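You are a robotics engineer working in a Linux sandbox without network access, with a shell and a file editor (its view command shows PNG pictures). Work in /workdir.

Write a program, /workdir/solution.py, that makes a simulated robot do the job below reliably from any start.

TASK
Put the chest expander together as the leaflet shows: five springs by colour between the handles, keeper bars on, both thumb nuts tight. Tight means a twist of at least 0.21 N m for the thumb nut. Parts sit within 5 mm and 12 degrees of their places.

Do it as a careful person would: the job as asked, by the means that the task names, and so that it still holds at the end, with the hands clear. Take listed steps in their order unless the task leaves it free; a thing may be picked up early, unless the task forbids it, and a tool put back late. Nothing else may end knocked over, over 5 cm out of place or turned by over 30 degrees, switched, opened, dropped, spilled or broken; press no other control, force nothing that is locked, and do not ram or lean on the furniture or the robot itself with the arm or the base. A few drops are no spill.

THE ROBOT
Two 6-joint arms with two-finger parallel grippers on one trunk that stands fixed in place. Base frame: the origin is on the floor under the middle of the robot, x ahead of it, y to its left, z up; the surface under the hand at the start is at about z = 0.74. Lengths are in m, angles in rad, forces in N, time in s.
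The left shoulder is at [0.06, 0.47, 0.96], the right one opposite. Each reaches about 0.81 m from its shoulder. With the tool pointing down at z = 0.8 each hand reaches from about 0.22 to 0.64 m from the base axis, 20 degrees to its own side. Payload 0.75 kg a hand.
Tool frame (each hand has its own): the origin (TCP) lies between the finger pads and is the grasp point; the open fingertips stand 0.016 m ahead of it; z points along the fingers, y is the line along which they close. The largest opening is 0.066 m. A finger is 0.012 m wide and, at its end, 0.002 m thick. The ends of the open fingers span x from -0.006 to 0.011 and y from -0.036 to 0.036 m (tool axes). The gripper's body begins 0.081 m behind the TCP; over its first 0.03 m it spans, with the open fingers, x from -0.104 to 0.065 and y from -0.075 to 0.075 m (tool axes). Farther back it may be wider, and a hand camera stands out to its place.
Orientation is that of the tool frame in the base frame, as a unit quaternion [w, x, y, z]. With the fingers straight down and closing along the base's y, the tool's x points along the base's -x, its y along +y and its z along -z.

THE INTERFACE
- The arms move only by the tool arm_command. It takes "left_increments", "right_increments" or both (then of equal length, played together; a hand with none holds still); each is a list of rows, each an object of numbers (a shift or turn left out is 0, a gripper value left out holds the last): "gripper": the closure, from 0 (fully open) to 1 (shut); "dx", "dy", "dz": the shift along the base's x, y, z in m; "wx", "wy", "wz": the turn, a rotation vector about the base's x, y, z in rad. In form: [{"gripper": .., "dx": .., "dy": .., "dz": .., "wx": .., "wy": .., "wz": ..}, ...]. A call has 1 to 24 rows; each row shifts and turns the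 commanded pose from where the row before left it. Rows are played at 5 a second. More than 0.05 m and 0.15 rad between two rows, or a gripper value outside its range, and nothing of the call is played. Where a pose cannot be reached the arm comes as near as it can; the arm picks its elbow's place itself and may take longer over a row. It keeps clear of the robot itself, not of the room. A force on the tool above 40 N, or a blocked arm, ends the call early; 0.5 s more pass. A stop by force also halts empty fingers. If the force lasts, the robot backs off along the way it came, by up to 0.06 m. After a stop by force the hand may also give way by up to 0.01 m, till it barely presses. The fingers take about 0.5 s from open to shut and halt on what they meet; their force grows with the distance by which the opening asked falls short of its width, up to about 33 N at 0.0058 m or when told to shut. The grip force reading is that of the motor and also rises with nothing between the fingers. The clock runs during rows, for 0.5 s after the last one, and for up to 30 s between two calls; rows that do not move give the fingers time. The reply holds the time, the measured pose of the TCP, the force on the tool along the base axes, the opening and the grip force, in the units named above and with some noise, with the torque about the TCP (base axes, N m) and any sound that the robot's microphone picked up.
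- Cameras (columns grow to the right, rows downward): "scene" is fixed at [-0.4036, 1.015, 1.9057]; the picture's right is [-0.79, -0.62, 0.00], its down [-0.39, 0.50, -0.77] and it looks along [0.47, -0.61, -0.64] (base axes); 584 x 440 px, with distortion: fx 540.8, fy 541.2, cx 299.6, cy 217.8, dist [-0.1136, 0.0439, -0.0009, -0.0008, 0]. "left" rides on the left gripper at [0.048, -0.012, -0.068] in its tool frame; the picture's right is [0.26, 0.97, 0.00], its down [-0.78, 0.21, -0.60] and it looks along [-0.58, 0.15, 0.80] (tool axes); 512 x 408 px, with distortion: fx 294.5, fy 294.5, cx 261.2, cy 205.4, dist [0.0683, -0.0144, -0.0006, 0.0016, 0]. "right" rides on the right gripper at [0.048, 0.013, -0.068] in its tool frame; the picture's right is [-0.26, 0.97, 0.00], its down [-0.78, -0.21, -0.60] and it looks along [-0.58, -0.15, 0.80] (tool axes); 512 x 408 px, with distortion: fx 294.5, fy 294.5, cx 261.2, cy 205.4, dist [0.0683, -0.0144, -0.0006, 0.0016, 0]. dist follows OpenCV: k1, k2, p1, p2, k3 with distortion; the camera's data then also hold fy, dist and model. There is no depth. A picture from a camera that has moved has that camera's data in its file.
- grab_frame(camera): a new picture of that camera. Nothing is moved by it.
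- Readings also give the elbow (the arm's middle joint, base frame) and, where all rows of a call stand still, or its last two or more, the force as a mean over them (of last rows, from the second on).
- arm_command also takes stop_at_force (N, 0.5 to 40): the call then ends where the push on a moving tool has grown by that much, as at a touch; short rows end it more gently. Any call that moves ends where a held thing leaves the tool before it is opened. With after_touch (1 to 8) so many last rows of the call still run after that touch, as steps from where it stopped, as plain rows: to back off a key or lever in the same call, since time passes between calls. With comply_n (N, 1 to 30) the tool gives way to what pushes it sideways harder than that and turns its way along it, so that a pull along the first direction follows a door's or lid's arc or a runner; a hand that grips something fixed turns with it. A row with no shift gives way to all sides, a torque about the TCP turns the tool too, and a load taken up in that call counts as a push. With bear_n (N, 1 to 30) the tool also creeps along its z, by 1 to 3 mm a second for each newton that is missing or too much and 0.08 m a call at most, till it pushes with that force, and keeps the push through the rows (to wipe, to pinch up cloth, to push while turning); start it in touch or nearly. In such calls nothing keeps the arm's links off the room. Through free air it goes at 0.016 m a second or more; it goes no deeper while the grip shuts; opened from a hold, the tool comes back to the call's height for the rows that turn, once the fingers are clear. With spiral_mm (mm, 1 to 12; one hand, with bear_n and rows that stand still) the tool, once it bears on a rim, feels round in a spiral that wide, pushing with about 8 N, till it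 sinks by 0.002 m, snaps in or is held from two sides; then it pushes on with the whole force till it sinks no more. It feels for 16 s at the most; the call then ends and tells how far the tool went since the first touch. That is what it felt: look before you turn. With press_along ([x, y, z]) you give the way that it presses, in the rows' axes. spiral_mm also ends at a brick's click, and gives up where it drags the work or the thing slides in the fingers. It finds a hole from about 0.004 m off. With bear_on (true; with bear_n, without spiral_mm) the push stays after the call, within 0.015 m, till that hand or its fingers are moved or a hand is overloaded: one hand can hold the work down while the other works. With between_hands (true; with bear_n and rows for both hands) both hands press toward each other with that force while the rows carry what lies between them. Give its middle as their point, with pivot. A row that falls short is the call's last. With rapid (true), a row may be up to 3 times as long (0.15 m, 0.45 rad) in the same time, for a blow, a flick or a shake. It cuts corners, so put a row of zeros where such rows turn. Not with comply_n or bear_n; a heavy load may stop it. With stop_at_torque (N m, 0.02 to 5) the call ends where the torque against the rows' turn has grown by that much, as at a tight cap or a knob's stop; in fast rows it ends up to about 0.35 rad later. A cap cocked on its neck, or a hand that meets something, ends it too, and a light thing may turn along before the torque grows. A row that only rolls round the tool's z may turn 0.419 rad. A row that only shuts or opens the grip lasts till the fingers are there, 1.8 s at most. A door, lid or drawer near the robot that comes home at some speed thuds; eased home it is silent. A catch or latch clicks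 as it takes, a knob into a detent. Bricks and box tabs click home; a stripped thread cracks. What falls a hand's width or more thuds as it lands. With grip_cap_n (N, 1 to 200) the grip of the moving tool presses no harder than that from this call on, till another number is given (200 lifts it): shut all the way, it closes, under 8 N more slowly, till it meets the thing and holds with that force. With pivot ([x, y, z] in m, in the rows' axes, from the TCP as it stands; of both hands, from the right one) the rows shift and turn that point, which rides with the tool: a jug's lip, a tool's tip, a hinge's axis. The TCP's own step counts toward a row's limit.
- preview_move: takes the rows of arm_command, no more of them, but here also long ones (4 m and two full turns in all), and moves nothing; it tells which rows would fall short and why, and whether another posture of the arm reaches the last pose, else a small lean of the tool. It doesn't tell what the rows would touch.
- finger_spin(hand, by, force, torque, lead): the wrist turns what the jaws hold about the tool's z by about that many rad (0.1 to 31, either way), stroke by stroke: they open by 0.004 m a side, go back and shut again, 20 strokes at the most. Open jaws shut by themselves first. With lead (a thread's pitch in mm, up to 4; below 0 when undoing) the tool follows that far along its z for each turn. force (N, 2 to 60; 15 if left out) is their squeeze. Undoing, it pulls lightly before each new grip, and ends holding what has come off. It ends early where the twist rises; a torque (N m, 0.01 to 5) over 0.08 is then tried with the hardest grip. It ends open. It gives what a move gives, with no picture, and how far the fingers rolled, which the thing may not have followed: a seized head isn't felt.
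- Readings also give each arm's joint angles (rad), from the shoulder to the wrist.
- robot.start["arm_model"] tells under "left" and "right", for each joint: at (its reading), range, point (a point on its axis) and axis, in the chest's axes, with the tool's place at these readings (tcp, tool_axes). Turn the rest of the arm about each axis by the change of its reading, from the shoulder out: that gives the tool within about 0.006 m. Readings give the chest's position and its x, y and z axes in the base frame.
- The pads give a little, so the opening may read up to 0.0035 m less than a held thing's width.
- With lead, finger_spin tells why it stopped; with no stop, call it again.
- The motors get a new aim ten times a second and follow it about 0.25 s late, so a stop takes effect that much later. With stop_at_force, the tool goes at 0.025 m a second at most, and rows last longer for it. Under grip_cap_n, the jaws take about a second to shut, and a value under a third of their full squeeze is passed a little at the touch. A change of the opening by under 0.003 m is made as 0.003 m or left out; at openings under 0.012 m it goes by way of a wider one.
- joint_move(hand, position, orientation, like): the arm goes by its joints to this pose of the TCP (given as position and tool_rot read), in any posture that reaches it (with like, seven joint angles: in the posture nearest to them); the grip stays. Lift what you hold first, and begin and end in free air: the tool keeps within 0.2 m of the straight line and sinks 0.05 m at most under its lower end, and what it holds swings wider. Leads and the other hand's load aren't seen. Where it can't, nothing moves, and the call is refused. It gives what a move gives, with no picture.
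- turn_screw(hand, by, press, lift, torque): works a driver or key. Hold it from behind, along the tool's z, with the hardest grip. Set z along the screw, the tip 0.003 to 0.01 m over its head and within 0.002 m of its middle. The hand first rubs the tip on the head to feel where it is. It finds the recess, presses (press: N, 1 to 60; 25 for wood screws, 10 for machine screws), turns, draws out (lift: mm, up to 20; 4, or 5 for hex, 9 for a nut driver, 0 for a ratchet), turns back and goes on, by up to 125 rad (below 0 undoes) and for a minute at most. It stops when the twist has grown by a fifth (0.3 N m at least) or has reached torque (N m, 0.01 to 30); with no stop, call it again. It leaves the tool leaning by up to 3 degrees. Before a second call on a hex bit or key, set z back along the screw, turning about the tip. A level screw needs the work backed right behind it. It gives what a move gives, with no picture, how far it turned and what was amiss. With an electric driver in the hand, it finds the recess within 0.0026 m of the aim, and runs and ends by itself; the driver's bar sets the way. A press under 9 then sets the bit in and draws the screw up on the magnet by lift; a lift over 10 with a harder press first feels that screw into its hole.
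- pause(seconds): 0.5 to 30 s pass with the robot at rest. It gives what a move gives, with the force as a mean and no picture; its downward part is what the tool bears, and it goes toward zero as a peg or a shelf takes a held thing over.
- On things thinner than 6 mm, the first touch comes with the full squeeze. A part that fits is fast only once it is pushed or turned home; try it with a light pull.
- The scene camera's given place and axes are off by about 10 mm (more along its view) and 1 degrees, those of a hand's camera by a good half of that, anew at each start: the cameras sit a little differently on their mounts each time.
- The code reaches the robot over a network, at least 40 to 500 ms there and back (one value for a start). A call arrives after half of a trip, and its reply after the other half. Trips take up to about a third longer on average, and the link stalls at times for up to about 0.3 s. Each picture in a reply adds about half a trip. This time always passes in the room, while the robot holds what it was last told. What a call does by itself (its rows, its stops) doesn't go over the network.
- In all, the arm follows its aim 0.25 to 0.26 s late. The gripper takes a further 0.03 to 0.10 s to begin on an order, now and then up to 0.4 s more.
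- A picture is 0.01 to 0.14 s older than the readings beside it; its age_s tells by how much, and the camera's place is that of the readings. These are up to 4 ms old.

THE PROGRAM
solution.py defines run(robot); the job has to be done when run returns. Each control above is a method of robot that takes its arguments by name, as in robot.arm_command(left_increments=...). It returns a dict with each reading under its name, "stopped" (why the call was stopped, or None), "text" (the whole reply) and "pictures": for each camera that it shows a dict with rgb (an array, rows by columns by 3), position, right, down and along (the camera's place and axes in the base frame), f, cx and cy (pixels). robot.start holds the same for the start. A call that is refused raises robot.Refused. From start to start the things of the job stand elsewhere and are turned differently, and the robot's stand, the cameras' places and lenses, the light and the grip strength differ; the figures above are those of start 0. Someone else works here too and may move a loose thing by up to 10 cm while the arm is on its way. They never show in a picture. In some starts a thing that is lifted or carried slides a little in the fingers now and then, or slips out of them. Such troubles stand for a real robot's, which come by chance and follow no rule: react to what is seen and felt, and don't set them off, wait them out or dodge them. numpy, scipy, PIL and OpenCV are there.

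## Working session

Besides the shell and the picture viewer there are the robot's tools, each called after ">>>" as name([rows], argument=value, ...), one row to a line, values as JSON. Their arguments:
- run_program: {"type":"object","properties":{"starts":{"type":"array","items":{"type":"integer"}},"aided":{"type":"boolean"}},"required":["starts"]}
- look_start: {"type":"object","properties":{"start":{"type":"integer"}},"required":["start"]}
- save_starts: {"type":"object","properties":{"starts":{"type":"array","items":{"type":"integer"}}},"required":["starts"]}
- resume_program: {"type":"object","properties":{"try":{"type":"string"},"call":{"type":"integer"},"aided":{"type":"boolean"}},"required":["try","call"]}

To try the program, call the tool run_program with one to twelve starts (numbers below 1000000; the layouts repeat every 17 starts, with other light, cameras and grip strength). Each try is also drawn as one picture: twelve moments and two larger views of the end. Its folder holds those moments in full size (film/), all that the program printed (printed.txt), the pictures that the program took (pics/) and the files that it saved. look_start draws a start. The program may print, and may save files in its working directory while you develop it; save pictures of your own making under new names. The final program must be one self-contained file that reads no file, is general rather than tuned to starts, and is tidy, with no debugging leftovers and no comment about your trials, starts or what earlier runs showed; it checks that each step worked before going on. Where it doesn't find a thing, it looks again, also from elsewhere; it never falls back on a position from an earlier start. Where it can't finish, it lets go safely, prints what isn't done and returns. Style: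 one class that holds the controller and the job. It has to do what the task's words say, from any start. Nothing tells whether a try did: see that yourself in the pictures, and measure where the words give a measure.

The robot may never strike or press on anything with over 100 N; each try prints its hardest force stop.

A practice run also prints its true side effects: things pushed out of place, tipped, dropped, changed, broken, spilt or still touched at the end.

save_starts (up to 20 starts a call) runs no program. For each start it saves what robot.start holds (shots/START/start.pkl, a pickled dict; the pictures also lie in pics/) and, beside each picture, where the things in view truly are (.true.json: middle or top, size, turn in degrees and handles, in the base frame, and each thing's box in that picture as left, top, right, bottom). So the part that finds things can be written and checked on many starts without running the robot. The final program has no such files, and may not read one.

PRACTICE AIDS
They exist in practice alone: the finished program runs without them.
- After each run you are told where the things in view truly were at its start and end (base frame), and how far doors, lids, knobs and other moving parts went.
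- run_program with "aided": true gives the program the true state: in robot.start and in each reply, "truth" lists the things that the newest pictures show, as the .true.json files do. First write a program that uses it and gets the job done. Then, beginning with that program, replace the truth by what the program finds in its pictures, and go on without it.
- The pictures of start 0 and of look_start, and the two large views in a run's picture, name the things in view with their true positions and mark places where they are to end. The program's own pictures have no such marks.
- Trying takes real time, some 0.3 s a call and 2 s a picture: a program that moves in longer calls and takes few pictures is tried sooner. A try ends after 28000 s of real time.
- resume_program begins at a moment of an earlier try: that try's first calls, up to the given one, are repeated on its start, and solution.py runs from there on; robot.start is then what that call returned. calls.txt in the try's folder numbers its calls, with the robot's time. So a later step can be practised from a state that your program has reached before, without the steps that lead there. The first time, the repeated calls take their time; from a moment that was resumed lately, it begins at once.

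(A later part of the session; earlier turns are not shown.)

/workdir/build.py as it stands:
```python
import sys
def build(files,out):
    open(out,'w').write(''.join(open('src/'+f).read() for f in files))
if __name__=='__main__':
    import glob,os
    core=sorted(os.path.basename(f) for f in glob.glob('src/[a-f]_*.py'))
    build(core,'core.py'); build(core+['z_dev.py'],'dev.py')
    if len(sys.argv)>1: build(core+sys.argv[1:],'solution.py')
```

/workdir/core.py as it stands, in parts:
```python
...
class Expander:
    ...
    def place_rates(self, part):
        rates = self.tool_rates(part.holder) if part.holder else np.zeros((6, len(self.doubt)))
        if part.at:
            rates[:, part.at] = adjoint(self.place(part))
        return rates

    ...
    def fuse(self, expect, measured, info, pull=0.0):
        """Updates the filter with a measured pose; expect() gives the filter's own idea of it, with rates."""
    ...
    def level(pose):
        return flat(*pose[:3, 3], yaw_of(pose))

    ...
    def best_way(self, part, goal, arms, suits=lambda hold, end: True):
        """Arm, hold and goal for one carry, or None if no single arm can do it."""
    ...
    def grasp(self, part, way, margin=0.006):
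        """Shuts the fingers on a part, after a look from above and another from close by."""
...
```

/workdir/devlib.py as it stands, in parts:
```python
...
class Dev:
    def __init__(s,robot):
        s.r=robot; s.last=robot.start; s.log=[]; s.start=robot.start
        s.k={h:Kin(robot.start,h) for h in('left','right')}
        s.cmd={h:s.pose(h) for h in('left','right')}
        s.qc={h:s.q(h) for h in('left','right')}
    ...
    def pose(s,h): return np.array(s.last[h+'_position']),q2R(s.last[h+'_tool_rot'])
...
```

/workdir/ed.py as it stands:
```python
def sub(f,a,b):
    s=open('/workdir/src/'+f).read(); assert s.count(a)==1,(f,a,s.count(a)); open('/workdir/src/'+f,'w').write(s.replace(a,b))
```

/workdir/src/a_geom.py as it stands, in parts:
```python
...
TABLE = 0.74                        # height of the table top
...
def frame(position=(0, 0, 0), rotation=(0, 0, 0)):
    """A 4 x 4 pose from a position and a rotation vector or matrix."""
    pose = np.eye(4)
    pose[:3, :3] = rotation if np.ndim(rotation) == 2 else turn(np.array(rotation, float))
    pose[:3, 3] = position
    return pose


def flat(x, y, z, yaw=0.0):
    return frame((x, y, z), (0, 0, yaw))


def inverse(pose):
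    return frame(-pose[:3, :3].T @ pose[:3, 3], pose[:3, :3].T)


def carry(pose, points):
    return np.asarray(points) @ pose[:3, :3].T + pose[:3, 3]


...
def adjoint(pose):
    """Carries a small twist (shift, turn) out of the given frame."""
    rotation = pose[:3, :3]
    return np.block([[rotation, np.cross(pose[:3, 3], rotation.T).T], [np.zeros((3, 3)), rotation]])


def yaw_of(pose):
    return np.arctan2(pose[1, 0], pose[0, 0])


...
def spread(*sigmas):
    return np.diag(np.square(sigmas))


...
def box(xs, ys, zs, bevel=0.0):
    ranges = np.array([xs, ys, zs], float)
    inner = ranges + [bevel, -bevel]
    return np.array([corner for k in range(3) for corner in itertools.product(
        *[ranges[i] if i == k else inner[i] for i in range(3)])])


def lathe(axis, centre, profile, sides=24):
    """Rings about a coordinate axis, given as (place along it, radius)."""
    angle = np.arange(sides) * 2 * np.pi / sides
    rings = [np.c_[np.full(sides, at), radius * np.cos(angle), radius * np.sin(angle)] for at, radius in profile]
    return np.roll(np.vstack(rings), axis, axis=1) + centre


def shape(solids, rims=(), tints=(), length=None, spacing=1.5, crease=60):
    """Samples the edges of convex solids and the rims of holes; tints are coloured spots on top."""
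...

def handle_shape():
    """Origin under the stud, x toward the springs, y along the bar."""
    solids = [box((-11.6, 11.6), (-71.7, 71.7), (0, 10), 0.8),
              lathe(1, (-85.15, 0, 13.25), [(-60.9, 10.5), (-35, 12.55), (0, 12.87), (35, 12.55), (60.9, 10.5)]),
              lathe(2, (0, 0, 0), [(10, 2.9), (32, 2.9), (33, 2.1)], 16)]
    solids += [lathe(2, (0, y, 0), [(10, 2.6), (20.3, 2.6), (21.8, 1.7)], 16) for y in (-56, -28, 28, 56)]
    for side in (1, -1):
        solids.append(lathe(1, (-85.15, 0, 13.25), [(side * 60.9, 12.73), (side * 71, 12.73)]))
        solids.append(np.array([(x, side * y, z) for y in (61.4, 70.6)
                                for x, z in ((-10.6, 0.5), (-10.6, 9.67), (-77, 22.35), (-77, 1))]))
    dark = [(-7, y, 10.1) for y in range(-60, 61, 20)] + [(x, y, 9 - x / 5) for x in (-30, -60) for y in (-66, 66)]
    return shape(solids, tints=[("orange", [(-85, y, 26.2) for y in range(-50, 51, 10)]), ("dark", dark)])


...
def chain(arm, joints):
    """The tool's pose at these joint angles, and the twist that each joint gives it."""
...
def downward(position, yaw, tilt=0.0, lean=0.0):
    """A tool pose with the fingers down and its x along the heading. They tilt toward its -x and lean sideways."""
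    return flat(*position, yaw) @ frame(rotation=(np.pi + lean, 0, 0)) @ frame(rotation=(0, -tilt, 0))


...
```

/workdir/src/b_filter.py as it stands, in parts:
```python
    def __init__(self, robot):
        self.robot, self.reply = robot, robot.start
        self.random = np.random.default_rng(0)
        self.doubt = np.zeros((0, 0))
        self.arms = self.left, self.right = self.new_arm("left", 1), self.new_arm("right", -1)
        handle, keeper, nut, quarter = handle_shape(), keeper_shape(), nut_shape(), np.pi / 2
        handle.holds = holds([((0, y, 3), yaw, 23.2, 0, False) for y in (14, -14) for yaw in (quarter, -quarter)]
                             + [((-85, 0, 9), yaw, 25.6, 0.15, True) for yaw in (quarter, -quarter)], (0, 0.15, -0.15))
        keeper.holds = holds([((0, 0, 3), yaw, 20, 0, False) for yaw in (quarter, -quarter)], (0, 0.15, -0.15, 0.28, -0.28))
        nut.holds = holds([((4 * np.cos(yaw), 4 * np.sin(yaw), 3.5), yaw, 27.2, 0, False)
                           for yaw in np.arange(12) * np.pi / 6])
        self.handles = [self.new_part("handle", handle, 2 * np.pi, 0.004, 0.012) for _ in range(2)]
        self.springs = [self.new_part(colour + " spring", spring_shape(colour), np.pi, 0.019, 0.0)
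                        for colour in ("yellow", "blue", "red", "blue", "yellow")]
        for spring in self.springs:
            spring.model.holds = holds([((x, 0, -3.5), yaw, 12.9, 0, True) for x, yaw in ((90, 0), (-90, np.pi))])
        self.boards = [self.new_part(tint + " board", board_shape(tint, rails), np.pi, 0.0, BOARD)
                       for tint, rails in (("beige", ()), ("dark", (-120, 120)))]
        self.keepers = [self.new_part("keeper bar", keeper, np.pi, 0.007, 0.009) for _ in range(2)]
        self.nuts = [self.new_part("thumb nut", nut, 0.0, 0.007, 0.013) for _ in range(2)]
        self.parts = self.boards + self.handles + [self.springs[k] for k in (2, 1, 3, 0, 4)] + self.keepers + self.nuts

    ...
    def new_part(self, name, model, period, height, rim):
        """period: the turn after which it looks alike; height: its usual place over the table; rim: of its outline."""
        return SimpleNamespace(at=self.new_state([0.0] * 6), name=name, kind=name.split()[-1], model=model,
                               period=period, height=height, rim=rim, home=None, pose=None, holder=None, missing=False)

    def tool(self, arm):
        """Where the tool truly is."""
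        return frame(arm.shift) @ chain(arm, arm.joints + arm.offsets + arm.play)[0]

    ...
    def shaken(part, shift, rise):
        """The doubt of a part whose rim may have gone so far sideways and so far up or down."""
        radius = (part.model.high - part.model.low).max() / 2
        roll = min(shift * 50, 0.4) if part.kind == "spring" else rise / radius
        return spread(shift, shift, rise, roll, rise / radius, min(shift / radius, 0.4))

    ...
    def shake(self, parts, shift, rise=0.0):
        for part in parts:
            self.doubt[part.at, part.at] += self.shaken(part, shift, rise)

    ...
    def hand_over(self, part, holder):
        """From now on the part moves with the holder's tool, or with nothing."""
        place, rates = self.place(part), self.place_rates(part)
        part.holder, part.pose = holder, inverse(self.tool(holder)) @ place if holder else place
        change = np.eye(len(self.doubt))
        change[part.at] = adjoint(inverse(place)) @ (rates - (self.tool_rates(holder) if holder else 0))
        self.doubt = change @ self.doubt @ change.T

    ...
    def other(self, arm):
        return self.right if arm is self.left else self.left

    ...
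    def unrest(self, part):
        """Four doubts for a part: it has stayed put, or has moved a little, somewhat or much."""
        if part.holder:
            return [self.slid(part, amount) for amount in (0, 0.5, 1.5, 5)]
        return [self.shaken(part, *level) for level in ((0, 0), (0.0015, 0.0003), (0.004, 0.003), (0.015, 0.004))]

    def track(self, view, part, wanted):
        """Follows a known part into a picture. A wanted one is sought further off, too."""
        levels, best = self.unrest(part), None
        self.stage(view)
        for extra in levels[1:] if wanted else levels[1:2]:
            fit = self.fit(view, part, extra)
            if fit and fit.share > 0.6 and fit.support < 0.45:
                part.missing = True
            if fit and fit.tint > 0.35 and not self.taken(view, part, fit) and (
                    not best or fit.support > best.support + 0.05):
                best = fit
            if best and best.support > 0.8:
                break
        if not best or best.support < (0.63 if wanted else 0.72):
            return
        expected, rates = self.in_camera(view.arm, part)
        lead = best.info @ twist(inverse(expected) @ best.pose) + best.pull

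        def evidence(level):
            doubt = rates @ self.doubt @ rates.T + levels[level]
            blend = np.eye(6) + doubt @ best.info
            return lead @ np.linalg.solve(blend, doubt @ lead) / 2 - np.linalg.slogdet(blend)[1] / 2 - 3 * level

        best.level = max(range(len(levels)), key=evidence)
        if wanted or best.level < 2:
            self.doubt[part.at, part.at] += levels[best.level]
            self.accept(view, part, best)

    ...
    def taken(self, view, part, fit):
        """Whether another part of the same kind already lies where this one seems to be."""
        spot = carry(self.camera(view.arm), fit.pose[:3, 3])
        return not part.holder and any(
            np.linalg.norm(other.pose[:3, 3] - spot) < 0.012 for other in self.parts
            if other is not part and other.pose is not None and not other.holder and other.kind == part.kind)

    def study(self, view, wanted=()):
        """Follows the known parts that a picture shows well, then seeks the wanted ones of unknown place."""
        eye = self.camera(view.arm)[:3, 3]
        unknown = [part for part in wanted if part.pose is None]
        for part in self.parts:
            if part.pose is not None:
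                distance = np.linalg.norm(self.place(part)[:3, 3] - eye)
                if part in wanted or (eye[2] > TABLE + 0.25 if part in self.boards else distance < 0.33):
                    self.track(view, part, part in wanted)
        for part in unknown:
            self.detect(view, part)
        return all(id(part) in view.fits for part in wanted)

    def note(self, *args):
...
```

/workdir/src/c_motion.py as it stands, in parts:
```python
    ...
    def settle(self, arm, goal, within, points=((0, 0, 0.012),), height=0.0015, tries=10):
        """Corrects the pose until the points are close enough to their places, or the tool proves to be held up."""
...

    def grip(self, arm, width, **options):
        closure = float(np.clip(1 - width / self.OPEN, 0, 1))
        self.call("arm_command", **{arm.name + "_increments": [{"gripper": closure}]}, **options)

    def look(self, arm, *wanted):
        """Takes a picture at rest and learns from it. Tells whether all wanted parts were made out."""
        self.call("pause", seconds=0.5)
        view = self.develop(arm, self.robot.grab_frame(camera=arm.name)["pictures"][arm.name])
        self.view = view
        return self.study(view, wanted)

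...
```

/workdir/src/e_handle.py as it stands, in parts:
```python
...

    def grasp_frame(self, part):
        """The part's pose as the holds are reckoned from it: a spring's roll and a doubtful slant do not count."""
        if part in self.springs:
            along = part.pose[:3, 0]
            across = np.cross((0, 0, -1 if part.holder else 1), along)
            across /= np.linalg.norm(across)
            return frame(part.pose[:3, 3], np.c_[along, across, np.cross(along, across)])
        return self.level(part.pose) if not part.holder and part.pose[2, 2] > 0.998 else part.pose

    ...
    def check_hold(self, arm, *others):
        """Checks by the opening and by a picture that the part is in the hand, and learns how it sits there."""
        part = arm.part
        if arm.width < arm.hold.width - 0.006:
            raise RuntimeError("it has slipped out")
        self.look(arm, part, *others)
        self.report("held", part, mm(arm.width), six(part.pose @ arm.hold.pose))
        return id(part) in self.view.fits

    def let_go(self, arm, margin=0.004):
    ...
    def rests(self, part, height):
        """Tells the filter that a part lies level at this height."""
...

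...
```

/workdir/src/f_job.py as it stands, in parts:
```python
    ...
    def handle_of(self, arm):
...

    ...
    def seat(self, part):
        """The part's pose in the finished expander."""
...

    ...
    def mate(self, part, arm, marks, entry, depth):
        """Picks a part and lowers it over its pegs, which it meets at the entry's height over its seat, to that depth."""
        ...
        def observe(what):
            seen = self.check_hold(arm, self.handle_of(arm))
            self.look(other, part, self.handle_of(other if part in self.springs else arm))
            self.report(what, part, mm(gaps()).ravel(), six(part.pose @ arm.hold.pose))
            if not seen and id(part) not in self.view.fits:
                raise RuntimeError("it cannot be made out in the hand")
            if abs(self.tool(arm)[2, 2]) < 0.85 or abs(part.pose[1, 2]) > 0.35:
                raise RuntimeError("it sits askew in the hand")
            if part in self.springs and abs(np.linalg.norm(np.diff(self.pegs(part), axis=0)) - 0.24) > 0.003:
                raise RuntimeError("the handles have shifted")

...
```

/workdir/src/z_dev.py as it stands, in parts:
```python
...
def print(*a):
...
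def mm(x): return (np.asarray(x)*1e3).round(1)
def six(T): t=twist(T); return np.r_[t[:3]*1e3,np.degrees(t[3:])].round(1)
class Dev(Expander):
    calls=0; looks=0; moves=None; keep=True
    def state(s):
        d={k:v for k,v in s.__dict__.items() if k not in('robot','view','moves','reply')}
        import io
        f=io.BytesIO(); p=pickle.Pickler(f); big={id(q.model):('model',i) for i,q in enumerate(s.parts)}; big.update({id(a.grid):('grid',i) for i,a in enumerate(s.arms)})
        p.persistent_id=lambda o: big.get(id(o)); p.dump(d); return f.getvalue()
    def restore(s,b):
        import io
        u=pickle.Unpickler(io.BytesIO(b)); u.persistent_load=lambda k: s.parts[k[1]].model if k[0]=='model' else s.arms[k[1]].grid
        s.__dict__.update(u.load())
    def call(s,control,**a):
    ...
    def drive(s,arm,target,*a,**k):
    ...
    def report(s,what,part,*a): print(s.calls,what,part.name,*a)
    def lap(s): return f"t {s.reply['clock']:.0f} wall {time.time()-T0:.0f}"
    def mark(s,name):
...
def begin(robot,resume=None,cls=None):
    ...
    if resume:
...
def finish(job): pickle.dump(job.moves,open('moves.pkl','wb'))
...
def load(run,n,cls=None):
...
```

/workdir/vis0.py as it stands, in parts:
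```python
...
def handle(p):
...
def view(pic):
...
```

```bash
cd /workdir; python3 - <<'E'
from ed import sub
sub('a_geom.py','''def handle_shape():
    """Origin under the stud, x toward the springs, y along the bar."""
    solids = [box((-11.6, 11.6), (-71.7, 71.7), (0, 10), 0.8),
              lathe(1, (-85.15, 0, 13.25), [(-60.9, 10.5), (-35, 12.55), (0, 12.87), (35, 12.55), (60.9, 10.5)]),
              lathe(2, (0, 0, 0), [(10, 2.9), (32, 2.9), (33, 2.1)], 16)]
    solids += [lathe(2, (0, y, 0), [(10, 2.6), (20.3, 2.6), (21.8, 1.7)], 16) for y in (-56, -28, 28, 56)]
''','''def handle_shape(barred=False):
    """Origin under the stud, x toward the springs, y along the bar; with or without its keeper bar."""
    solids = [box((-11.6, 11.6), (-71.7, 71.7), (0, 10), 0.8),
              lathe(1, (-85.15, 0, 13.25), [(-60.9, 10.5), (-35, 12.55), (0, 12.87), (35, 12.55), (60.9, 10.5)]),
              lathe(2, (0, 0, 0), [(10, 2.9), (32, 2.9), (33, 2.1)], 16)]
    if barred:
        solids.append(box((-10, 10), (-70, 70), (12.5, 21.5)))
    else:
        solids += [lathe(2, (0, y, 0), [(10, 2.6), (20.3, 2.6), (21.8, 1.7)], 16) for y in (-56, -28, 28, 56)]
    holes = [lathe(2, (0, y, 0), [(21.5, 3.32)], 16) for y in (-56, -28, 28, 56) if barred]
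''')
sub('a_geom.py','''    return shape(solids, tints=[("orange", [(-85, y, 26.2) for y in range(-50, 51, 10)]), ("dark", dark)])''',
'''    light = [(x, y, 21.5) for x in (-5, 5) for y in range(-42, 43, 28) if barred]
    return shape(solids, holes, [("orange", [(-85, y, 26.2) for y in range(-50, 51, 10)]), ("dark", dark), ("light", light)])''')
sub('b_filter.py','''        return [self.shaken(part, *level) for level in ((0, 0), (0.0015, 0.0003), (0.004, 0.003), (0.015, 0.004))]
''','''        return [self.shaken(part, shift, 0 if part.kind in ("handle", "board") else rise)
                for shift, rise in ((0, 0), (0.0015, 0.0003), (0.004, 0.003), (0.015, 0.004))]
''')
sub('b_filter.py','''        for extra in levels[1:] if wanted else levels[1:2]:
            fit = self.fit(view, part, extra)
            if fit and fit.share > 0.6 and fit.support < 0.45:
                part.missing = True
            if fit and fit.tint > 0.35 and not self.taken(view, part, fit) and (
                    not best or fit.support > best.support + 0.05):
                best = fit
            if best and best.support > 0.8:
                break
''','''        for level in range(4 if wanted else 2):
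            fit = self.fit(view, part, levels[level])
            if fit and fit.share > 0.6 and fit.support < 0.45:
                part.missing = True
            if fit and fit.tint > 0.35 and not self.taken(view, part, fit) and (
                    not best or fit.support > best.support + 0.05):
                best = fit
            if best and best.support > (0.85 if wanted and not level else 0.78):
                break
            if level and not part.holder and (not fit or fit.share < 0.2):
                break
''')
sub('b_filter.py','''        return all(id(part) in view.fits for part in wanted)
''','''        return all(id(part) in view.fits for part in wanted[:1])
''')
sub('c_motion.py','''Tells whether all wanted parts were made out."""''','''Tells whether the first wanted part was made out."""''')
sub('e_handle.py','''        self.look(arm, part, *others)
        self.report("held", part, mm(arm.width), six(part.pose @ arm.hold.pose))
        return id(part) in self.view.fits
''','''        seen = self.look(arm, part, *others)
        self.report("held", part, mm(arm.width), six(part.pose @ arm.hold.pose))
        return seen
''')
sub('f_job.py','''            self.look(other, part, self.handle_of(other if part in self.springs else arm))
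''','''            seen |= self.look(other, part, self.handle_of(other if part in self.springs else arm))
''')
sub('f_job.py','''            if not seen and id(part) not in self.view.fits:
''','''            if not seen:
''')
sub('e_handle.py','''    def grasp_frame(self, part):
        """The part's pose as the holds are reckoned from it: a spring's roll and a doubtful slant do not count."""
''','''    def grasp_frame(self, part):
        """The part's pose as the holds are reckoned from it: a spring's roll and a doubtful slant do not count."""
        if part in self.nuts and part.holder:
            return frame(part.pose[:3, 3], part.holder.hold.pose[:3, :3].T)
''')
E
cat > src/x6.py <<'E'
def tr(s,arm):
    r=s.robot.grab_frame(camera=arm.name); s.calls+=1
    for t in r.get('truth',[]):
        if 'nut' in t['name'] or 'handle' in t['name']: print('     T',{k:v for k,v in t.items() if k not in('box','size')})
def run(robot):
    s=begin(robot,'/workdir/runs/014_start0/M_end.pkl'); s.keep=True
    pickle.dump(s.start0,open('start.pkl','wb'))
    try:
        barred=handle_shape(True)
        for h in s.handles:
            s.doubt[h.at,h.at]+=s.shaken(h,0.001,0.002); s.rests(h,TABLE); barred.holds=h.model.holds
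        s.models=[p.model for p in s.parts]
        for h in s.handles: h.model=barred
        s.parts=[p for p in s.parts if p.kind not in ('bar','spring')]
        s.keep=False
        arm=s.left; nut=s.nuts[0]
        s.mate(nut,arm,np.zeros((1,3)),0.0115,0.008)
        tr(s,arm)
        for k in range(3):
            q0=arm.joints
            r=s.call('finger_spin',hand=arm.name,by=6.0 if k==0 else 31.0,force=15,torque=0.3,lead=1.0)
            print(s.calls,r['text']); print('joints',q0.round(3),arm.joints.round(3),six(inverse(s.seat(nut))@s.tool(arm)),s.lap())
            if arm.part: s.hand_over(nut,None); arm.part=None
            s.shake([nut],0.001,0.005)
            s.look(arm,nut,s.handles[0]); s.look(s.right,nut,*s.handles); print('nut',six(inverse(s.seat(nut))@nut.pose),'handle',six(s.handles[0].pose))
            tr(s,arm)
    except Exception: traceback.print_exc()
    finish(s)
E
python3 build.py z_dev.py x6.py; python3 -c "
import json;print(json.load(open(__import__('glob').glob('shots/1/pics/*left*.true.json')[0])))" | cut -c1-900
```

```text
{'time_s': 0.0, 'things': [{'name': 'expander handle', 'centre': [0.56, 0.216, 0.756], 'size': [0.11, 0.144, 0.033], 'yaw': -99.0, 'tilt': 0, 'foot_top_z': [0.74, 0.773], 'box': [212, 182, 305, 272]}, {'name': 'expander handle', 'centre': [0.47, 0.398, 0.764], 'size': [0.11, 0.144, 0.033], 'yaw': 89.0, 'tilt': 0, 'foot_top_z': [0.748, 0.781], 'box': [333, 158, 443, 246]}, {'name': 'yellow expander spring', 'centre': [0.524, -0.228, 0.759], 'size': [0.256, 0.016, 0.014], 'yaw': 0.0, 'tilt': 0, 'foot_top_z': [0.752, 0.766]}, {'name': 'blue expander spring', 'centre': [0.524, -0.186, 0.759], 'size': [0.256, 0.016, 0.014], 'yaw': 0.0, 'tilt': 0, 'foot_top_z': [0.752, 0.766]}, {'name': 'red expander spring', 'centre':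 [0.524, -0.354, 0.759], 'size': [0.256, 0.016, 0.014], 'yaw': 0.0, 'tilt': 0, 'foot_top_z': [0.752, 0.766]}, {'name': 'blue expander spring', 'centre': [0.524, -0.312, 0.759], '
```

>>> resume_program(try="014_start0", call=593, aided=true)

```text
start 0: the program ran to its end; ended at 1277 s after 88 calls; force stops 0; side effects: exp keeper1 is still touched; exp nut1 is still touched; picture: runs/015_start0/film.png
truly, at the start (base frame, m): expander handle middle [0.5, 0.074, 0.756], turned -95.0 degrees; expander handle middle [0.44, 0.247, 0.764], turned 82.0 degrees; yellow expander spring middle [0.476, -0.382, 0.759], turned -8.0 degrees; blue expander spring middle [0.482, -0.341, 0.759], turned -8.0 degrees; red expander spring middle [0.458, -0.507, 0.759], turned -8.0 degrees; blue expander spring middle [0.464, -0.465, 0.759], turned -8.0 degrees; yellow expander spring middle [0.47, -0.424, 0.759], turned -8.0 degrees; keeper bar middle [0.548, 0.274, 0.752], turned -4.0 degrees; keeper bar middle [0.603, 0.271, 0.752], turned -4.0 degrees; thumb nut middle [0.394, 0.358, 0.755], turned -94.0 degrees; thumb nut middle [0.475, 0.368, 0.755], turned -136.0 degrees; expander parts board middle [0.488, 0.279, 0.744], turned -94.0 degrees; expander spring board middle [0.47, -0.424, 0.749], turned -98.0 degrees
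truly, at the end (base frame, m): expander handle middle [0.384, 0.093, 0.756], turned -113.0 degrees; expander handle middle [0.343, -0.227, 0.756], turned 64.0 degrees; yellow expander spring middle [0.415, -0.091, 0.751], turned 89.0 degrees; blue expander spring middle [0.39, -0.08, 0.751], turned 89.0 degrees; red expander spring middle [0.366, -0.067, 0.751], turned 89.0 degrees; blue expander spring middle [0.337, -0.056, 0.751], turned 89.0 degrees; yellow expander spring middle [0.314, -0.044, 0.751], turned 89.0 degrees; keeper bar middle [0.361, -0.187, 0.757], turned -116.0 degrees; keeper bar middle [0.367, 0.054, 0.757], turned 67.0 degrees; thumb nut middle [0.437, -0.639, 0.747], turned 140.0 degrees; thumb nut middle [0.367, 0.053, 0.775], turned -97.0 degrees; expander spring board middle [0.47, -0.426, 0.749], turned -97.0 degrees; expander parts board middle [0.488, 0.279, 0.744], turned -94.0 degrees; expander leaflet middle [0.772, -0.053, 0.873], turned -90.0 degrees
```

```bash
cd /workdir; cat runs/015_start0/printed.txt; cat runs/015_start0/log.txt | grep -v 'joint angles\|chest\|elbow\|^right_\|tool_rot' | cut -c1-260
```

```text
   L597 l ok *th88/0
   L600 l ok *th92/0
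606 gripped thumb nut 26.8 [ 1.4 -0.1  0.8  0.2 -0.1  0.3]
   L614 l ok *ha95/0 *th86/0
614 held thumb nut 26.8 [-0.2 -0.1 -0.   0.2  1.6 -0.3]
   L616 r ok ha83/0 *ha74/0 *th66/0
616 over thumb nut [-2.   0.5 29. ] [-0.4 -0.1  0.5  0.1  1.5 -0.3]
   L621 l ok *ha95/0 *th88/0
621 held thumb nut 26.8 [-0.3 -0.   0.4  0.1  1.5 -0.3]
   L623 r ok ha86/0 *ha72/0 *th66/0
623 hover thumb nut [ 0.1  1.7 12.5] [-0.5 -0.   0.7  0.1  1.5 -0.3]
   L633 l ok *ha97/0 *th83/0
633 held thumb nut 26.8 [-0.4 -0.   0.6  0.1  1.5 -0.3]
   L635 r ok ha82/0 *ha74/0 *th69/0
635 hover thumb nut [ 0.1 -0.3 14.5] [-0.5 -0.   0.7  0.   1.5 -0.3]
636 lowered thumb nut [ 1.  -2.4 12.1] [-3.4, 6.3, 9.1]
637 lowered thumb nut [ 1.  -2.4 12.1] [-0.6, 0.4, 9.6]
638 lowered thumb nut [ 1.  -2.4 12.1] [-0.9, 0.5, 9.7]
639 lowered thumb nut [ 1.3 -2.3 11.8] [-6.5, 8.0, 7.2]
   L641 l ok *ha96/0 *th86/0
641 held thumb nut 26.8 [-0.4  0.   0.4  0.2  1.7 -0.2]
   L643 r FAIL ha80/0 *ha75/0 *th--
643 down thumb nut [ 1.2 -2.2 13.1] [-0.4  0.   0.4  0.2  1.7 -0.2]
   L646 l ok *ha97/0 *th89/0
646 held thumb nut 26.8 [-0.3 -0.   0.2  0.2  1.8 -0.2]
   L648 r ok ha81/0 *ha75/0 *th65/0
648 over thumb nut [ 2.2 -3.  24. ] [-0.4 -0.   0.4  0.2  1.7 -0.2]
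   L654 l ok *ha96/0 *th84/0
654 held thumb nut 26.8 [-0.4 -0.   0.4  0.3  1.8 -0.1]
   L656 r FAIL ha79/0 *ha71/0 *th--
656 hover thumb nut [ 0.9 -0.4 15.2] [-0.4  0.   0.4  0.3  1.8 -0.1]
658 lowered thumb nut [0.6 0.7 8.1] [-4.4, 6.1, 4.3]
   L660 l ok *ha91/0 *th91/0
660 held thumb nut 26.8 [-0.1 -0.   0.   0.4  1.2 -0.1]
   L662 r ok ha79/0 *ha69/0 *th73/0
662 down thumb nut [0.2 0.6 7.2] [-0.2 -0.   0.3  0.4  1.1 -0.1]
     T {'name': 'expander handle', 'centre': [0.362, 0.092, 0.757], 'yaw': -92.0, 'tilt': 0, 'foot_top_z': [0.74, 0.773]}
     T {'name': 'expander handle', 'centre': [0.351, -0.235, 0.756], 'yaw': 89.0, 'tilt': 0, 'foot_top_z': [0.74, 0.773]}
     T {'name': 'thumb nut', 'centre': [0.437, -0.639, 0.747], 'yaw': 140.0, 'tilt': 0, 'foot_top_z': [0.74, 0.755]}
     T {'name': 'thumb nut', 'centre': [0.36, 0.049, 0.775], 'yaw': 164.0, 'tilt': 0, 'foot_top_z': [0.768, 0.783]}
664 clock: 1197.7
left_position: [0.3603, 0.05, 0.7728]
left_contact_force: [2.1, -3.1, -1.0]
left_mean force: [1.94, -2.35, -0.77]
left_moment: [0.13, 0.04, 0.06]
left_grip_width: 0.066
left_gripper_force: 0.0
fingers rolled: 3.735
strokes: 6
joints [ 0.946  0.764  1.307  0.037  1.054 -0.133] [ 0.944  0.805  1.299  0.017  1.035 -2.878] [  -4.     3.5    8.6 -161.1  -78.7    2.3] t 1198 wall 477
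   L666 l ok *ha-- *th75/2
   L668 r FAIL *ha85/3 *ha-- *th--
nut [  -3.6   -3.7    5.5   -2.1    2.9 -125. ] handle [360.1  55.4 739.8  -0.2  -0.2 -92.1]
     T {'name': 'expander handle', 'centre': [0.379, 0.089, 0.756], 'yaw': -124.0, 'tilt': 0, 'foot_top_z': [0.74, 0.773]}
     T {'name': 'expander handle', 'centre': [0.338, -0.221, 0.757], 'yaw': 57.0, 'tilt': 0, 'foot_top_z': [0.74, 0.773]}
     T {'name': 'thumb nut', 'centre': [0.437, -0.639, 0.747], 'yaw': 140.0, 'tilt': 0, 'foot_top_z': [0.74, 0.755]}
     T {'name': 'thumb nut', 'centre': [0.355, 0.053, 0.775], 'yaw': -108.0, 'tilt': 0, 'foot_top_z': [0.767, 0.782]}
  STOP 670 the arm has no room for the strokes
670 clock: 1232.3
left_position: [0.3587, 0.0507, 0.7691]
left_contact_force: [1.3, -1.8, -0.8]
left_moment: [-0.01, -0.04, 0.28]
left_grip_width: 0.0232
left_gripper_force: 16.4
fingers rolled: 0.052
strokes: 3
stopped: the arm has no room for the strokes
joints [ 0.944  0.805  1.299  0.017  1.035 -2.878] [ 0.953  0.803  1.316 -0.002  1.014 -3.054] [  -4.3    1.6    5.4 -167.2  -62.3    2.3] t 1232 wall 581
   L672 l ok *ha-- *th89/1
   L674 r FAIL *ha90/0 *ha66/3 *th--
nut [  2.3   1.7   6.8   2.4   0.1 -88.4] handle [ 361.8   61.6  739.8   -0.2   -0.3 -126.1]
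     T {'name': 'expander handle', 'centre': [0.387, 0.089, 0.756], 'yaw': -127.0, 'tilt': 0, 'foot_top_z': [0.74, 0.773]}
     T {'name': 'expander handle', 'centre': [0.338, -0.222, 0.756], 'yaw': 56.0, 'tilt': 0, 'foot_top_z': [0.74, 0.773]}
     T {'name': 'thumb nut', 'centre': [0.437, -0.639, 0.747], 'yaw': 140.0, 'tilt': 0, 'foot_top_z': [0.74, 0.755]}
     T {'name': 'thumb nut', 'centre': [0.361, 0.055, 0.775], 'yaw': -111.0, 'tilt': 0, 'foot_top_z': [0.767, 0.782]}
  STOP 676 the arm has no room for the strokes
676 clock: 1270.5
left_position: [0.3579, 0.0532, 0.7696]
left_contact_force: [-0.9, 2.2, 0.6]
left_moment: [0.07, -0.03, 0.06]
left_grip_width: 0.0216
left_gripper_force: 15.2
fingers rolled: 0.052
strokes: 3
stopped: the arm has no room for the strokes
joints [ 0.953  0.803  1.316 -0.003  1.016 -3.054] [ 0.949  0.803  1.316  0.002  1.026 -2.604] [  -0.2   -0.8    5.4 -113.8 -138.1    3.4] t 1270 wall 698
   L678 l ok *ha-- *th95/2
   L680 r FAIL *ha88/2 *ha68/3 *th--
nut [  0.7   2.4   6.8   1.4   1.3 -99.1] handle [ 367.1   59.9  739.8   -0.2   -0.2 -113.1]
     T {'name': 'expander handle', 'centre': [0.384, 0.093, 0.756], 'yaw': -113.0, 'tilt': 0, 'foot_top_z': [0.74, 0.773]}
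     T {'name': 'expander handle', 'centre': [0.343, -0.227, 0.756], 'yaw': 64.0, 'tilt': 0, 'foot_top_z': [0.74, 0.773]}
     T {'name': 'thumb nut', 'centre': [0.437, -0.639, 0.747], 'yaw': 140.0, 'tilt': 0, 'foot_top_z': [0.74, 0.755]}
     T {'name': 'thumb nut', 'centre': [0.367, 0.053, 0.775], 'yaw': -97.0, 'tilt': 0, 'foot_top_z': [0.767, 0.782]}
```

View /workdir/runs/015_start0/film.png

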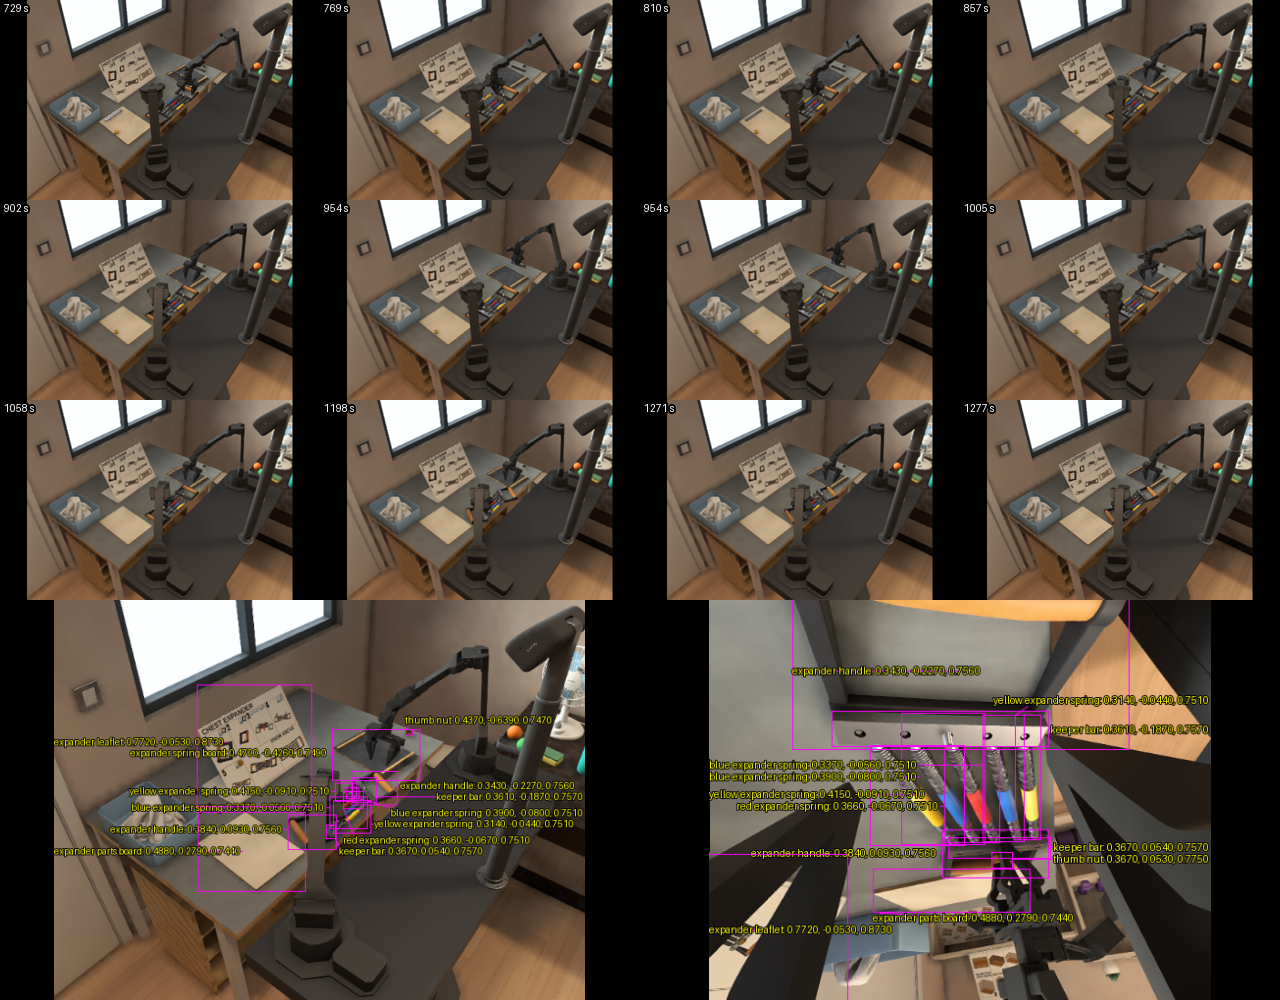

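```bash
cd /workdir; python3 - <<'E'
from ed import sub
sub('b_filter.py','''        self.handles = [self.new_part("handle"''','''        self.barred = handle_shape(barred=True)
        self.barred.holds = [hold for hold in handle.holds if hold.round]
        self.handles = [self.new_part("handle"''')
sub('z_dev.py','''    def state(s):
        d={k:v for k,v in s.__dict__.items() if k not in('robot','view','moves','reply')}''','''    def __init__(s,robot):
        super().__init__(robot); s._models=[p.model for p in s.parts]+[s.barred]
    def state(s):
        d={k:v for k,v in s.__dict__.items() if k not in('robot','view','moves','reply','_models','keep')}''')
sub('z_dev.py',"big={id(q.model):('model',i) for i,q in enumerate(s.parts)}","big={id(q):('model',i) for i,q in enumerate(s._models)}")
sub('z_dev.py',"s.parts[k[1]].model if","s._models[k[1]] if")
sub('c_motion.py','''    def grip(self, arm, width''','''    def roll(self, arm, angle, rate=0.4):
        """Turns the wrist alone, clockwise as seen from above."""
        count = int(abs(angle) / rate) + 1
        row = dict(zip(("wx", "wy", "wz"), map(float, chain(arm, arm.aim)[0][:3, 2] * angle / count)))
        arm.aim = arm.aim - (0, 0, 0, 0, 0, angle)
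        stopped = self.call("arm_command", **{arm.name + "_increments": [row] * count + [{}]})["stopped"]
        if stopped:
            raise RuntimeError(stopped)

    def grip(self, arm, width''')
E
cat > src/x6.py <<'E'
def tr(s,arm):
    r=s.robot.grab_frame(camera=arm.name); s.calls+=1
    print('     T',[(t['name'][-3:],t['centre'],t['yaw']) for t in r.get('truth',[]) if 'nut' in t['name'] or 'handle' in t['name']])
def st(s,arm,what):
    o=s.other(arm); print(s.calls,what,'roll %.3f lag %.3f'%(arm.joints[5],arm.joints[5]-arm.aim[5]),'M',s.reply[arm.name+'_moment'],'F',s.reply[arm.name+'_contact_force'],'w',arm.width,s.reply[arm.name+'_gripper_force'],'tool',mm(carry(inverse(s.seat(s.nuts[0])),s.tool(arm)[:3,3])),'oM',s.reply[o.name+'_moment'],s.lap())
def run(robot):
    s=begin(robot,'/workdir/runs/014_start0/M_end.pkl'); s.keep=True
    pickle.dump(s.start0,open('start.pkl','wb'))
    try:
        for h in s.handles:
            s.doubt[h.at,h.at]+=s.shaken(h,0.001,0.002); s.rests(h,TABLE); h.model=s.barred
        s.parts=[p for p in s.parts if p.kind not in ('bar','spring')]
        arm=s.left; nut=s.nuts[0]; other=s.right
        s.mate(nut,arm,np.zeros((1,3)),0.0115,0.005)
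        s.mark('nut')
        h=s.handles[1]
        s.grasp(h,s.best_way(h,s.level(h.pose),[other])); s.hand_over(h,None); other.part=None
        s.mark('held')
        tr(s,arm)
        for k in range(9):
            s.roll(arm,arm.joints[5]+2.7); st(s,arm,'turned')
            M=s.reply[arm.name+'_moment'][2]
            if arm.part: s.hand_over(nut,None); arm.part=None
            s.grip(arm,0.04)
            s.roll(arm,-5.4); st(s,arm,'back')
            s.shake([nut],0.001,0.002); s.shake(s.handles[:1],0.001)
            s.look(arm,nut,s.handles[0]); g=six(inverse(s.seat(nut))@nut.pose); print('nut',g,'handle',six(s.handles[0].pose)); tr(s,arm)
            goal=downward(s.seat(nut)[:3,3]+(0,0,max(g[2]*1e-3,0)+0.021),yaw_of(s.tool(arm)))
            s.settle(arm,goal,0.0012); st(s,arm,'settled')
            if abs(M)>0.12 and g[2]<1.5: break
            s.grip(arm,0.0,grip_cap_n=8); st(s,arm,'shut')
        s.mark('down')
    except Exception: traceback.print_exc()
    finish(s)
E
python3 build.py z_dev.py x6.py
```

```text
(no output)
```

>>> resume_program(try="014_start0", call=593, aided=true)

```text
start 0: the program ran to its end; ended at 1200 s after 115 calls; force stops 0; side effects: exp handle1 is still touched; picture: runs/016_start0/film.png
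truly, at the start (base frame, m): expander handle middle [0.5, 0.074, 0.756], turned -95.0 degrees; expander handle middle [0.44, 0.247, 0.764], turned 82.0 degrees; yellow expander spring middle [0.476, -0.382, 0.759], turned -8.0 degrees; blue expander spring middle [0.482, -0.341, 0.759], turned -8.0 degrees; red expander spring middle [0.458, -0.507, 0.759], turned -8.0 degrees; blue expander spring middle [0.464, -0.465, 0.759], turned -8.0 degrees; yellow expander spring middle [0.47, -0.424, 0.759], turned -8.0 degrees; keeper bar middle [0.548, 0.274, 0.752], turned -4.0 degrees; keeper bar middle [0.603, 0.271, 0.752], turned -4.0 degrees; thumb nut middle [0.394, 0.358, 0.755], turned -94.0 degrees; thumb nut middle [0.475, 0.368, 0.755], turned -136.0 degrees; expander parts board middle [0.488, 0.279, 0.744], turned -94.0 degrees; expander spring board middle [0.47, -0.424, 0.749], turned -98.0 degrees
truly, at the end (base frame, m): expander handle middle [0.355, 0.092, 0.756], turned -90.0 degrees; expander handle middle [0.349, -0.235, 0.757], turned 92.0 degrees; yellow expander spring middle [0.407, -0.072, 0.752], turned 88.0 degrees; blue expander spring middle [0.379, -0.072, 0.752], turned 88.0 degrees; red expander spring middle [0.351, -0.072, 0.752], turned 88.0 degrees; blue expander spring middle [0.323, -0.072, 0.752], turned 88.0 degrees; yellow expander spring middle [0.295, -0.072, 0.752], turned 88.0 degrees; keeper bar middle [0.348, -0.191, 0.758], turned -88.0 degrees; keeper bar middle [0.355, 0.049, 0.757], turned 90.0 degrees; thumb nut middle [0.437, -0.639, 0.747], turned 140.0 degrees; thumb nut middle [0.354, 0.049, 0.773], turned -65.0 degrees; expander spring board middle [0.47, -0.424, 0.749], turned -98.0 degrees; expander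 parts board middle [0.488, 0.279, 0.744], turned -94.0 degrees; expander leaflet middle [0.772, -0.053, 0.873], turned -90.0 degrees
Traceback (most recent call last):
  File "solution.py", line 1526, in run
    s.roll(arm,arm.joints[5]+2.7); st(s,arm,'turned')
    ~~~~~~^^^^^^^^^^^^^^^^^^^^^^^
  File "solution.py", line 895, in roll
    raise RuntimeError(stopped)
RuntimeError: stopped in row 15 (left hand): the held thing left the tool; the commanded pose is now the measured one
```

```bash
cd /workdir; cat runs/016_start0/log.txt | cut -c1-260
```

```text
   L597 l ok *th87/0
   L600 l ok *th90/0
607 gripped thumb nut 26.8 [ 0.2 -0.4 -0.   0.3  0.2  0.2]
   L615 l ok *ha95/0 *th88/0
615 held thumb nut 26.8 [-0.3 -0.1  0.6  0.2  1.4 -0.2]
   L617 r ok ha82/0 *ha73/0 *th66/0
617 over thumb nut [-0.3 -0.8 29. ] [-0.5 -0.1  0.9  0.1  1.3 -0.2]
   L621 l ok *ha94/0 *th88/0
621 held thumb nut 26.8 [-0.4 -0.   0.9  0.2  1.3 -0.2]
   L623 r ok ha84/0 *ha72/0 *th67/0
623 hover thumb nut [-0.   1.1 13. ] [-0.5 -0.   1.   0.2  1.2 -0.2]
634 lowered thumb nut [ 1.  -2.3 12.1] [-4.5, 5.7, 10.4]
635 lowered thumb nut [ 1.1 -2.5 12.6] [-6.6, 8.2, 9.5]
636 lowered thumb nut [ 1.4 -2.8 13.2] [-4.6, 6.0, 10.3]
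637 lowered thumb nut [ 1.2 -2.5 12.2] [0.3, 0.4, 11.0]
   L639 l ok *ha97/0 *th89/0
639 held thumb nut 26.8 [-0.4 -0.   0.8  0.3  1.6 -0.2]
   L641 r ok ha85/0 *ha72/0 *th71/0
641 down thumb nut [ 0.7 -2.4 12. ] [-0.6 -0.   1.1  0.3  1.6 -0.2]
   L644 l ok *ha96/0 *th80/0
644 held thumb nut 26.8 [-0.6 -0.   1.   0.4  1.5 -0.2]
   L646 r FAIL ha82/0 *ha73/0 *th--
646 over thumb nut [ 1.1 -3.6 25. ] [-0.6 -0.   1.   0.4  1.5 -0.2]
   L652 l ok *ha98/0 *th87/0
652 held thumb nut 26.8 [-0.5 -0.   0.9  0.4  1.6 -0.2]
   L654 r FAIL ha80/0 *ha72/0 *th--
654 hover thumb nut [-0.3  0.1 13.5] [-0.5 -0.   0.9  0.4  1.6 -0.2]
655 lowered thumb nut [ 0.5 -0.3 11.9] [-5.1, 8.9, 11.3]
656 lowered thumb nut [ 0.9 -0.9 12.5] [-2.1, 5.8, 10.5]
657 lowered thumb nut [ 0.9 -0.9 12.5] [-6.3, 11.4, 9.5]
658 lowered thumb nut [0.  0.3 7.9] [-5.4, 9.0, 5.3]
   L660 l ok *ha94/0 *th86/0
660 held thumb nut 26.8 [-0.3 -0.   0.7  0.5  1.4 -0.2]
   L662 r FAIL ha89/0 *ha68/0 *th--
662 down thumb nut [-0.1  0.4  7.6] [-0.3 -0.   0.7  0.5  1.4 -0.2]
MARK nut 662 t 1112.4
   L666 r ok *ha88/0
   L669 r ok *ha87/0
675 gripped handle 24.8 [ 0.4 -0.1 -0.1  0.1  0.   0.2]
MARK held 675 t 1136.3
     T [('dle', [0.362, 0.091, 0.757], -92.0), ('dle', [0.351, -0.234, 0.756], 89.0), ('nut', [0.437, -0.639, 0.747], 140.0), ('nut', [0.361, 0.048, 0.775], 165.0)]
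677 turned roll -2.670 lag 0.013 M [-0.16, 0.22, 0.13] F [-0.4, 0.6, 2.7] w 0.0268 32.9 tool [ 1.3  1.9 27.9] oM [-0.31, 0.09, 0.02] t 1140 wall 232
679 back roll 2.721 lag 0.004 M [-0.04, 0.07, -0.21] F [-6.3, 11.9, -0.4] w 0.0388 1.1 tool [-6.6 -1.4 19. ] oM [0.11, -0.16, 0.5] t 1145 wall 252
   L681 l ok *ha75/3 *th84/2
nut [   0.7   -1.5    7.8    3.8    0.1 -139.6] handle [370.2  48.8 739.9  -0.3  -0.2 -70. ]
     T [('dle', [0.354, 0.085, 0.758], -71.0), ('dle', [0.341, -0.234, 0.757], 105.0), ('nut', [0.437, -0.639, 0.747], 140.0), ('nut', [0.368, 0.044, 0.776], 88.0)]
686 settled roll 2.700 lag 0.024 M [0.04, -0.09, 0.09] F [-4.8, 5.5, -1.1] w 0.0384 0.0 tool [-0.4 -0.3 28.2] oM [-0.16, 0.07, 0.28] t 1154 wall 284
687 shut roll 2.700 lag 0.024 M [-0.03, 0.02, 0.05] F [-0.3, 0.0, -0.6] w 0.0256 6.9 tool [ 0.3  1.2 28.7] oM [-0.19, 0.07, 0.28] t 1156 wall 294
688 turned roll -2.712 lag 0.012 M [-0.16, -0.1, 0.14] F [-5.7, 5.9, 0.3] w 0.0256 6.5 tool [-0.   4.7 29.4] oM [-0.19, 0.02, 0.13] t 1160 wall 309
690 back roll 2.693 lag 0.017 M [-0.02, 0.08, -0.03] F [-2.8, 3.3, 0.4] w 0.0396 0.1 tool [ 0.3  5.7 31.1] oM [-0.12, 0.05, 0.11] t 1166 wall 328
   L692 l ok *ha79/3 *th85/0
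nut [   1.1   -0.1    6.9    3.9   -0.7 -118.3] handle [370.4  49.2 739.8  -0.2  -0.2 -90.2]
     T [('dle', [0.372, 0.09, 0.756], -91.0), ('dle', [0.348, -0.234, 0.757], 92.0), ('nut', [0.437, -0.639, 0.747], 140.0), ('nut', [0.371, 0.047, 0.774], 129.0)]
696 settled roll 2.691 lag 0.018 M [0.12, -0.01, 0.07] F [-4.8, 7.6, 0.6] w 0.0396 0.0 tool [-0.9  0.  28.5] oM [-0.11, 0.04, 0.16] t 1173 wall 357
697 shut roll 2.691 lag 0.018 M [0.04, 0.1, 0.14] F [-0.3, 2.1, 0.5] w 0.0264 5.4 tool [ 0.6  0.5 29. ] oM [-0.09, 0.0, 0.06] t 1176 wall 365
698 turned roll -2.702 lag 0.016 M [-0.1, -0.02, 0.17] F [-4.8, 7.6, -0.4] w 0.0264 5.3 tool [ 0.9 -1.3 29.4] oM [-0.14, 0.02, 0.07] t 1180 wall 380
700 back roll 2.690 lag 0.008 M [0.07, -0.02, -0.1] F [-2.8, 5.5, 0.2] w 0.04 0.1 tool [ 1.8  1.  31.1] oM [-0.1, 0.05, 0.08] t 1185 wall 398
   L702 l ok *ha76/0 *th85/0
nut [   2.1    0.2    6.6    4.5    0.6 -119.4] handle [369.8  50.4 739.8  -0.2  -0.2 -89.5]
     T [('dle', [0.368, 0.089, 0.756], -90.0), ('dle', [0.348, -0.235, 0.757], 92.0), ('nut', [0.437, -0.639, 0.747], 140.0), ('nut', [0.368, 0.046, 0.773], -180.0)]
706 settled roll 2.700 lag 0.013 M [0.13, 0.02, -0.14] F [-0.3, 2.0, 0.5] w 0.04 0.1 tool [ 1.3  0.4 28.8] oM [-0.14, 0.07, 0.06] t 1193 wall 424
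707 shut roll 2.705 lag 0.018 M [0.1, 0.17, -0.09] F [4.2, -4.1, 0.5] w 0.0268 4.9 tool [ 2.4 -0.1 28.8] oM [-0.1, 0.03, 0.08] t 1195 wall 432
  STOP 708 stopped in row 15 (left hand): the held thing left the tool; the commanded pose is now the measured one
```

```bash
cd /workdir; python3 - <<'E'
from ed import sub
s=open('src/c_motion.py').read(); a=s.index('    def roll('); b=s.index('    def grip(')
s=s[:a]+'''    def roll(self, arm, angle, rate=0.4, **options):
        """Turns the wrist alone, clockwise as seen from above. Tells why it was stopped, if it was."""
        count = int(abs(angle) / rate) + 1
        row = dict(zip(("wx", "wy", "wz"), map(float, chain(arm, arm.aim)[0][:3, 2] * angle / count)))
        arm.aim = arm.aim - (0, 0, 0, 0, 0, angle)
        return self.call("arm_command", **{arm.name + "_increments": [row] * count}, **options)["stopped"]

    def relax(self, arm):
        """Takes back any push, so that the tool stays where it is when the fingers open."""
        self.drive(arm, arm.joints, touch=True)

'''+s[b:]
open('src/c_motion.py','w').write(s)
E
cat > src/x6.py <<'E'
def tr(s,arm):
    r=s.robot.grab_frame(camera=arm.name); s.calls+=1
    print('     T',[(t['name'][-3:],t['centre'],t['yaw']) for t in r.get('truth',[]) if 'nut' in t['name'] or 'handle' in t['name']])
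def tq(s,arm): return round(float(chain(arm,arm.joints)[0][:3,2]@s.reply[arm.name+'_moment']),3)
def st(s,arm,what):
    o=s.other(arm); print(s.calls,what,'roll %.3f lag %.3f'%(arm.joints[5],arm.joints[5]-arm.aim[5]),'tq',tq(s,arm),'F',s.reply[arm.name+'_contact_force'],'w',arm.width,s.reply[arm.name+'_gripper_force'],'tool',mm(carry(inverse(s.seat(s.nuts[0])),s.tool(arm)[:3,3])),'oM',tq(s,o),o.width,s.lap())
def tie(s,nut):
    h=s.handles[s.nuts.index(nut)]
    def expect(): return inverse(h.pose)@nut.pose, adjoint(inverse(nut.pose))@(s.place_rates(nut)-s.place_rates(h))
    rel=expect()[0]
    s.fuse(expect,flat(0,0,rel[2,3],yaw_of(rel)),spread(1/0.0003,1/0.0003,0,1/0.01,1/0.01,0))
def run(robot):
    s=begin(robot,'/workdir/runs/016_start0/M_held.pkl'); s.keep=True
    pickle.dump(s.start0,open('start.pkl','wb'))
    try:
        arm=s.left; nut=s.nuts[0]; other=s.right
        for k in range(12):
            stop=s.roll(arm,arm.joints[5]+2.9,0.25,stop_at_torque=0.12); st(s,arm,'turned')
            s.relax(arm); st(s,arm,'relaxed')
            if arm.part: s.hand_over(nut,None); arm.part=None
            s.grip(arm,0.048)
            s.roll(arm,arm.joints[5]-2.9); st(s,arm,'back')
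            s.shake([nut],0.003,0.002); s.shake(s.handles[:1],0.003); tie(s,nut)
            s.look(arm,nut,s.handles[0]); tie(s,nut); g=six(inverse(s.seat(nut))@nut.pose); print('nut',g,'handle',six(s.handles[0].pose))
            if stop or k%3==0: tr(s,arm)
            goal=downward(s.seat(nut)[:3,3]+(0,0,max(g[2]*1e-3,0)+0.021),yaw_of(s.tool(arm)))@frame((-0.0015,0,0))
            s.settle(arm,goal,0.0015,height=0.002); st(s,arm,'settled')
            if stop and g[2]<1.5: break
            s.grip(arm,0.0,grip_cap_n=15); st(s,arm,'shut')
        s.mark('down')
        s.grip(arm,0.0,grip_cap_n=200); st(s,arm,'shut')
        for k in range(20):
            s.roll(arm,0.04); st(s,arm,'step')
            if tq(s,arm)>0.5: break
        tr(s,arm)
        s.relax(arm); st(s,arm,'relaxed'); s.grip(arm,0.048); s.rise(arm); tr(s,arm); s.mark('tight')
    except Exception: traceback.print_exc()
    finish(s)
E
python3 build.py z_dev.py x6.py
```

```text
(no output)
```

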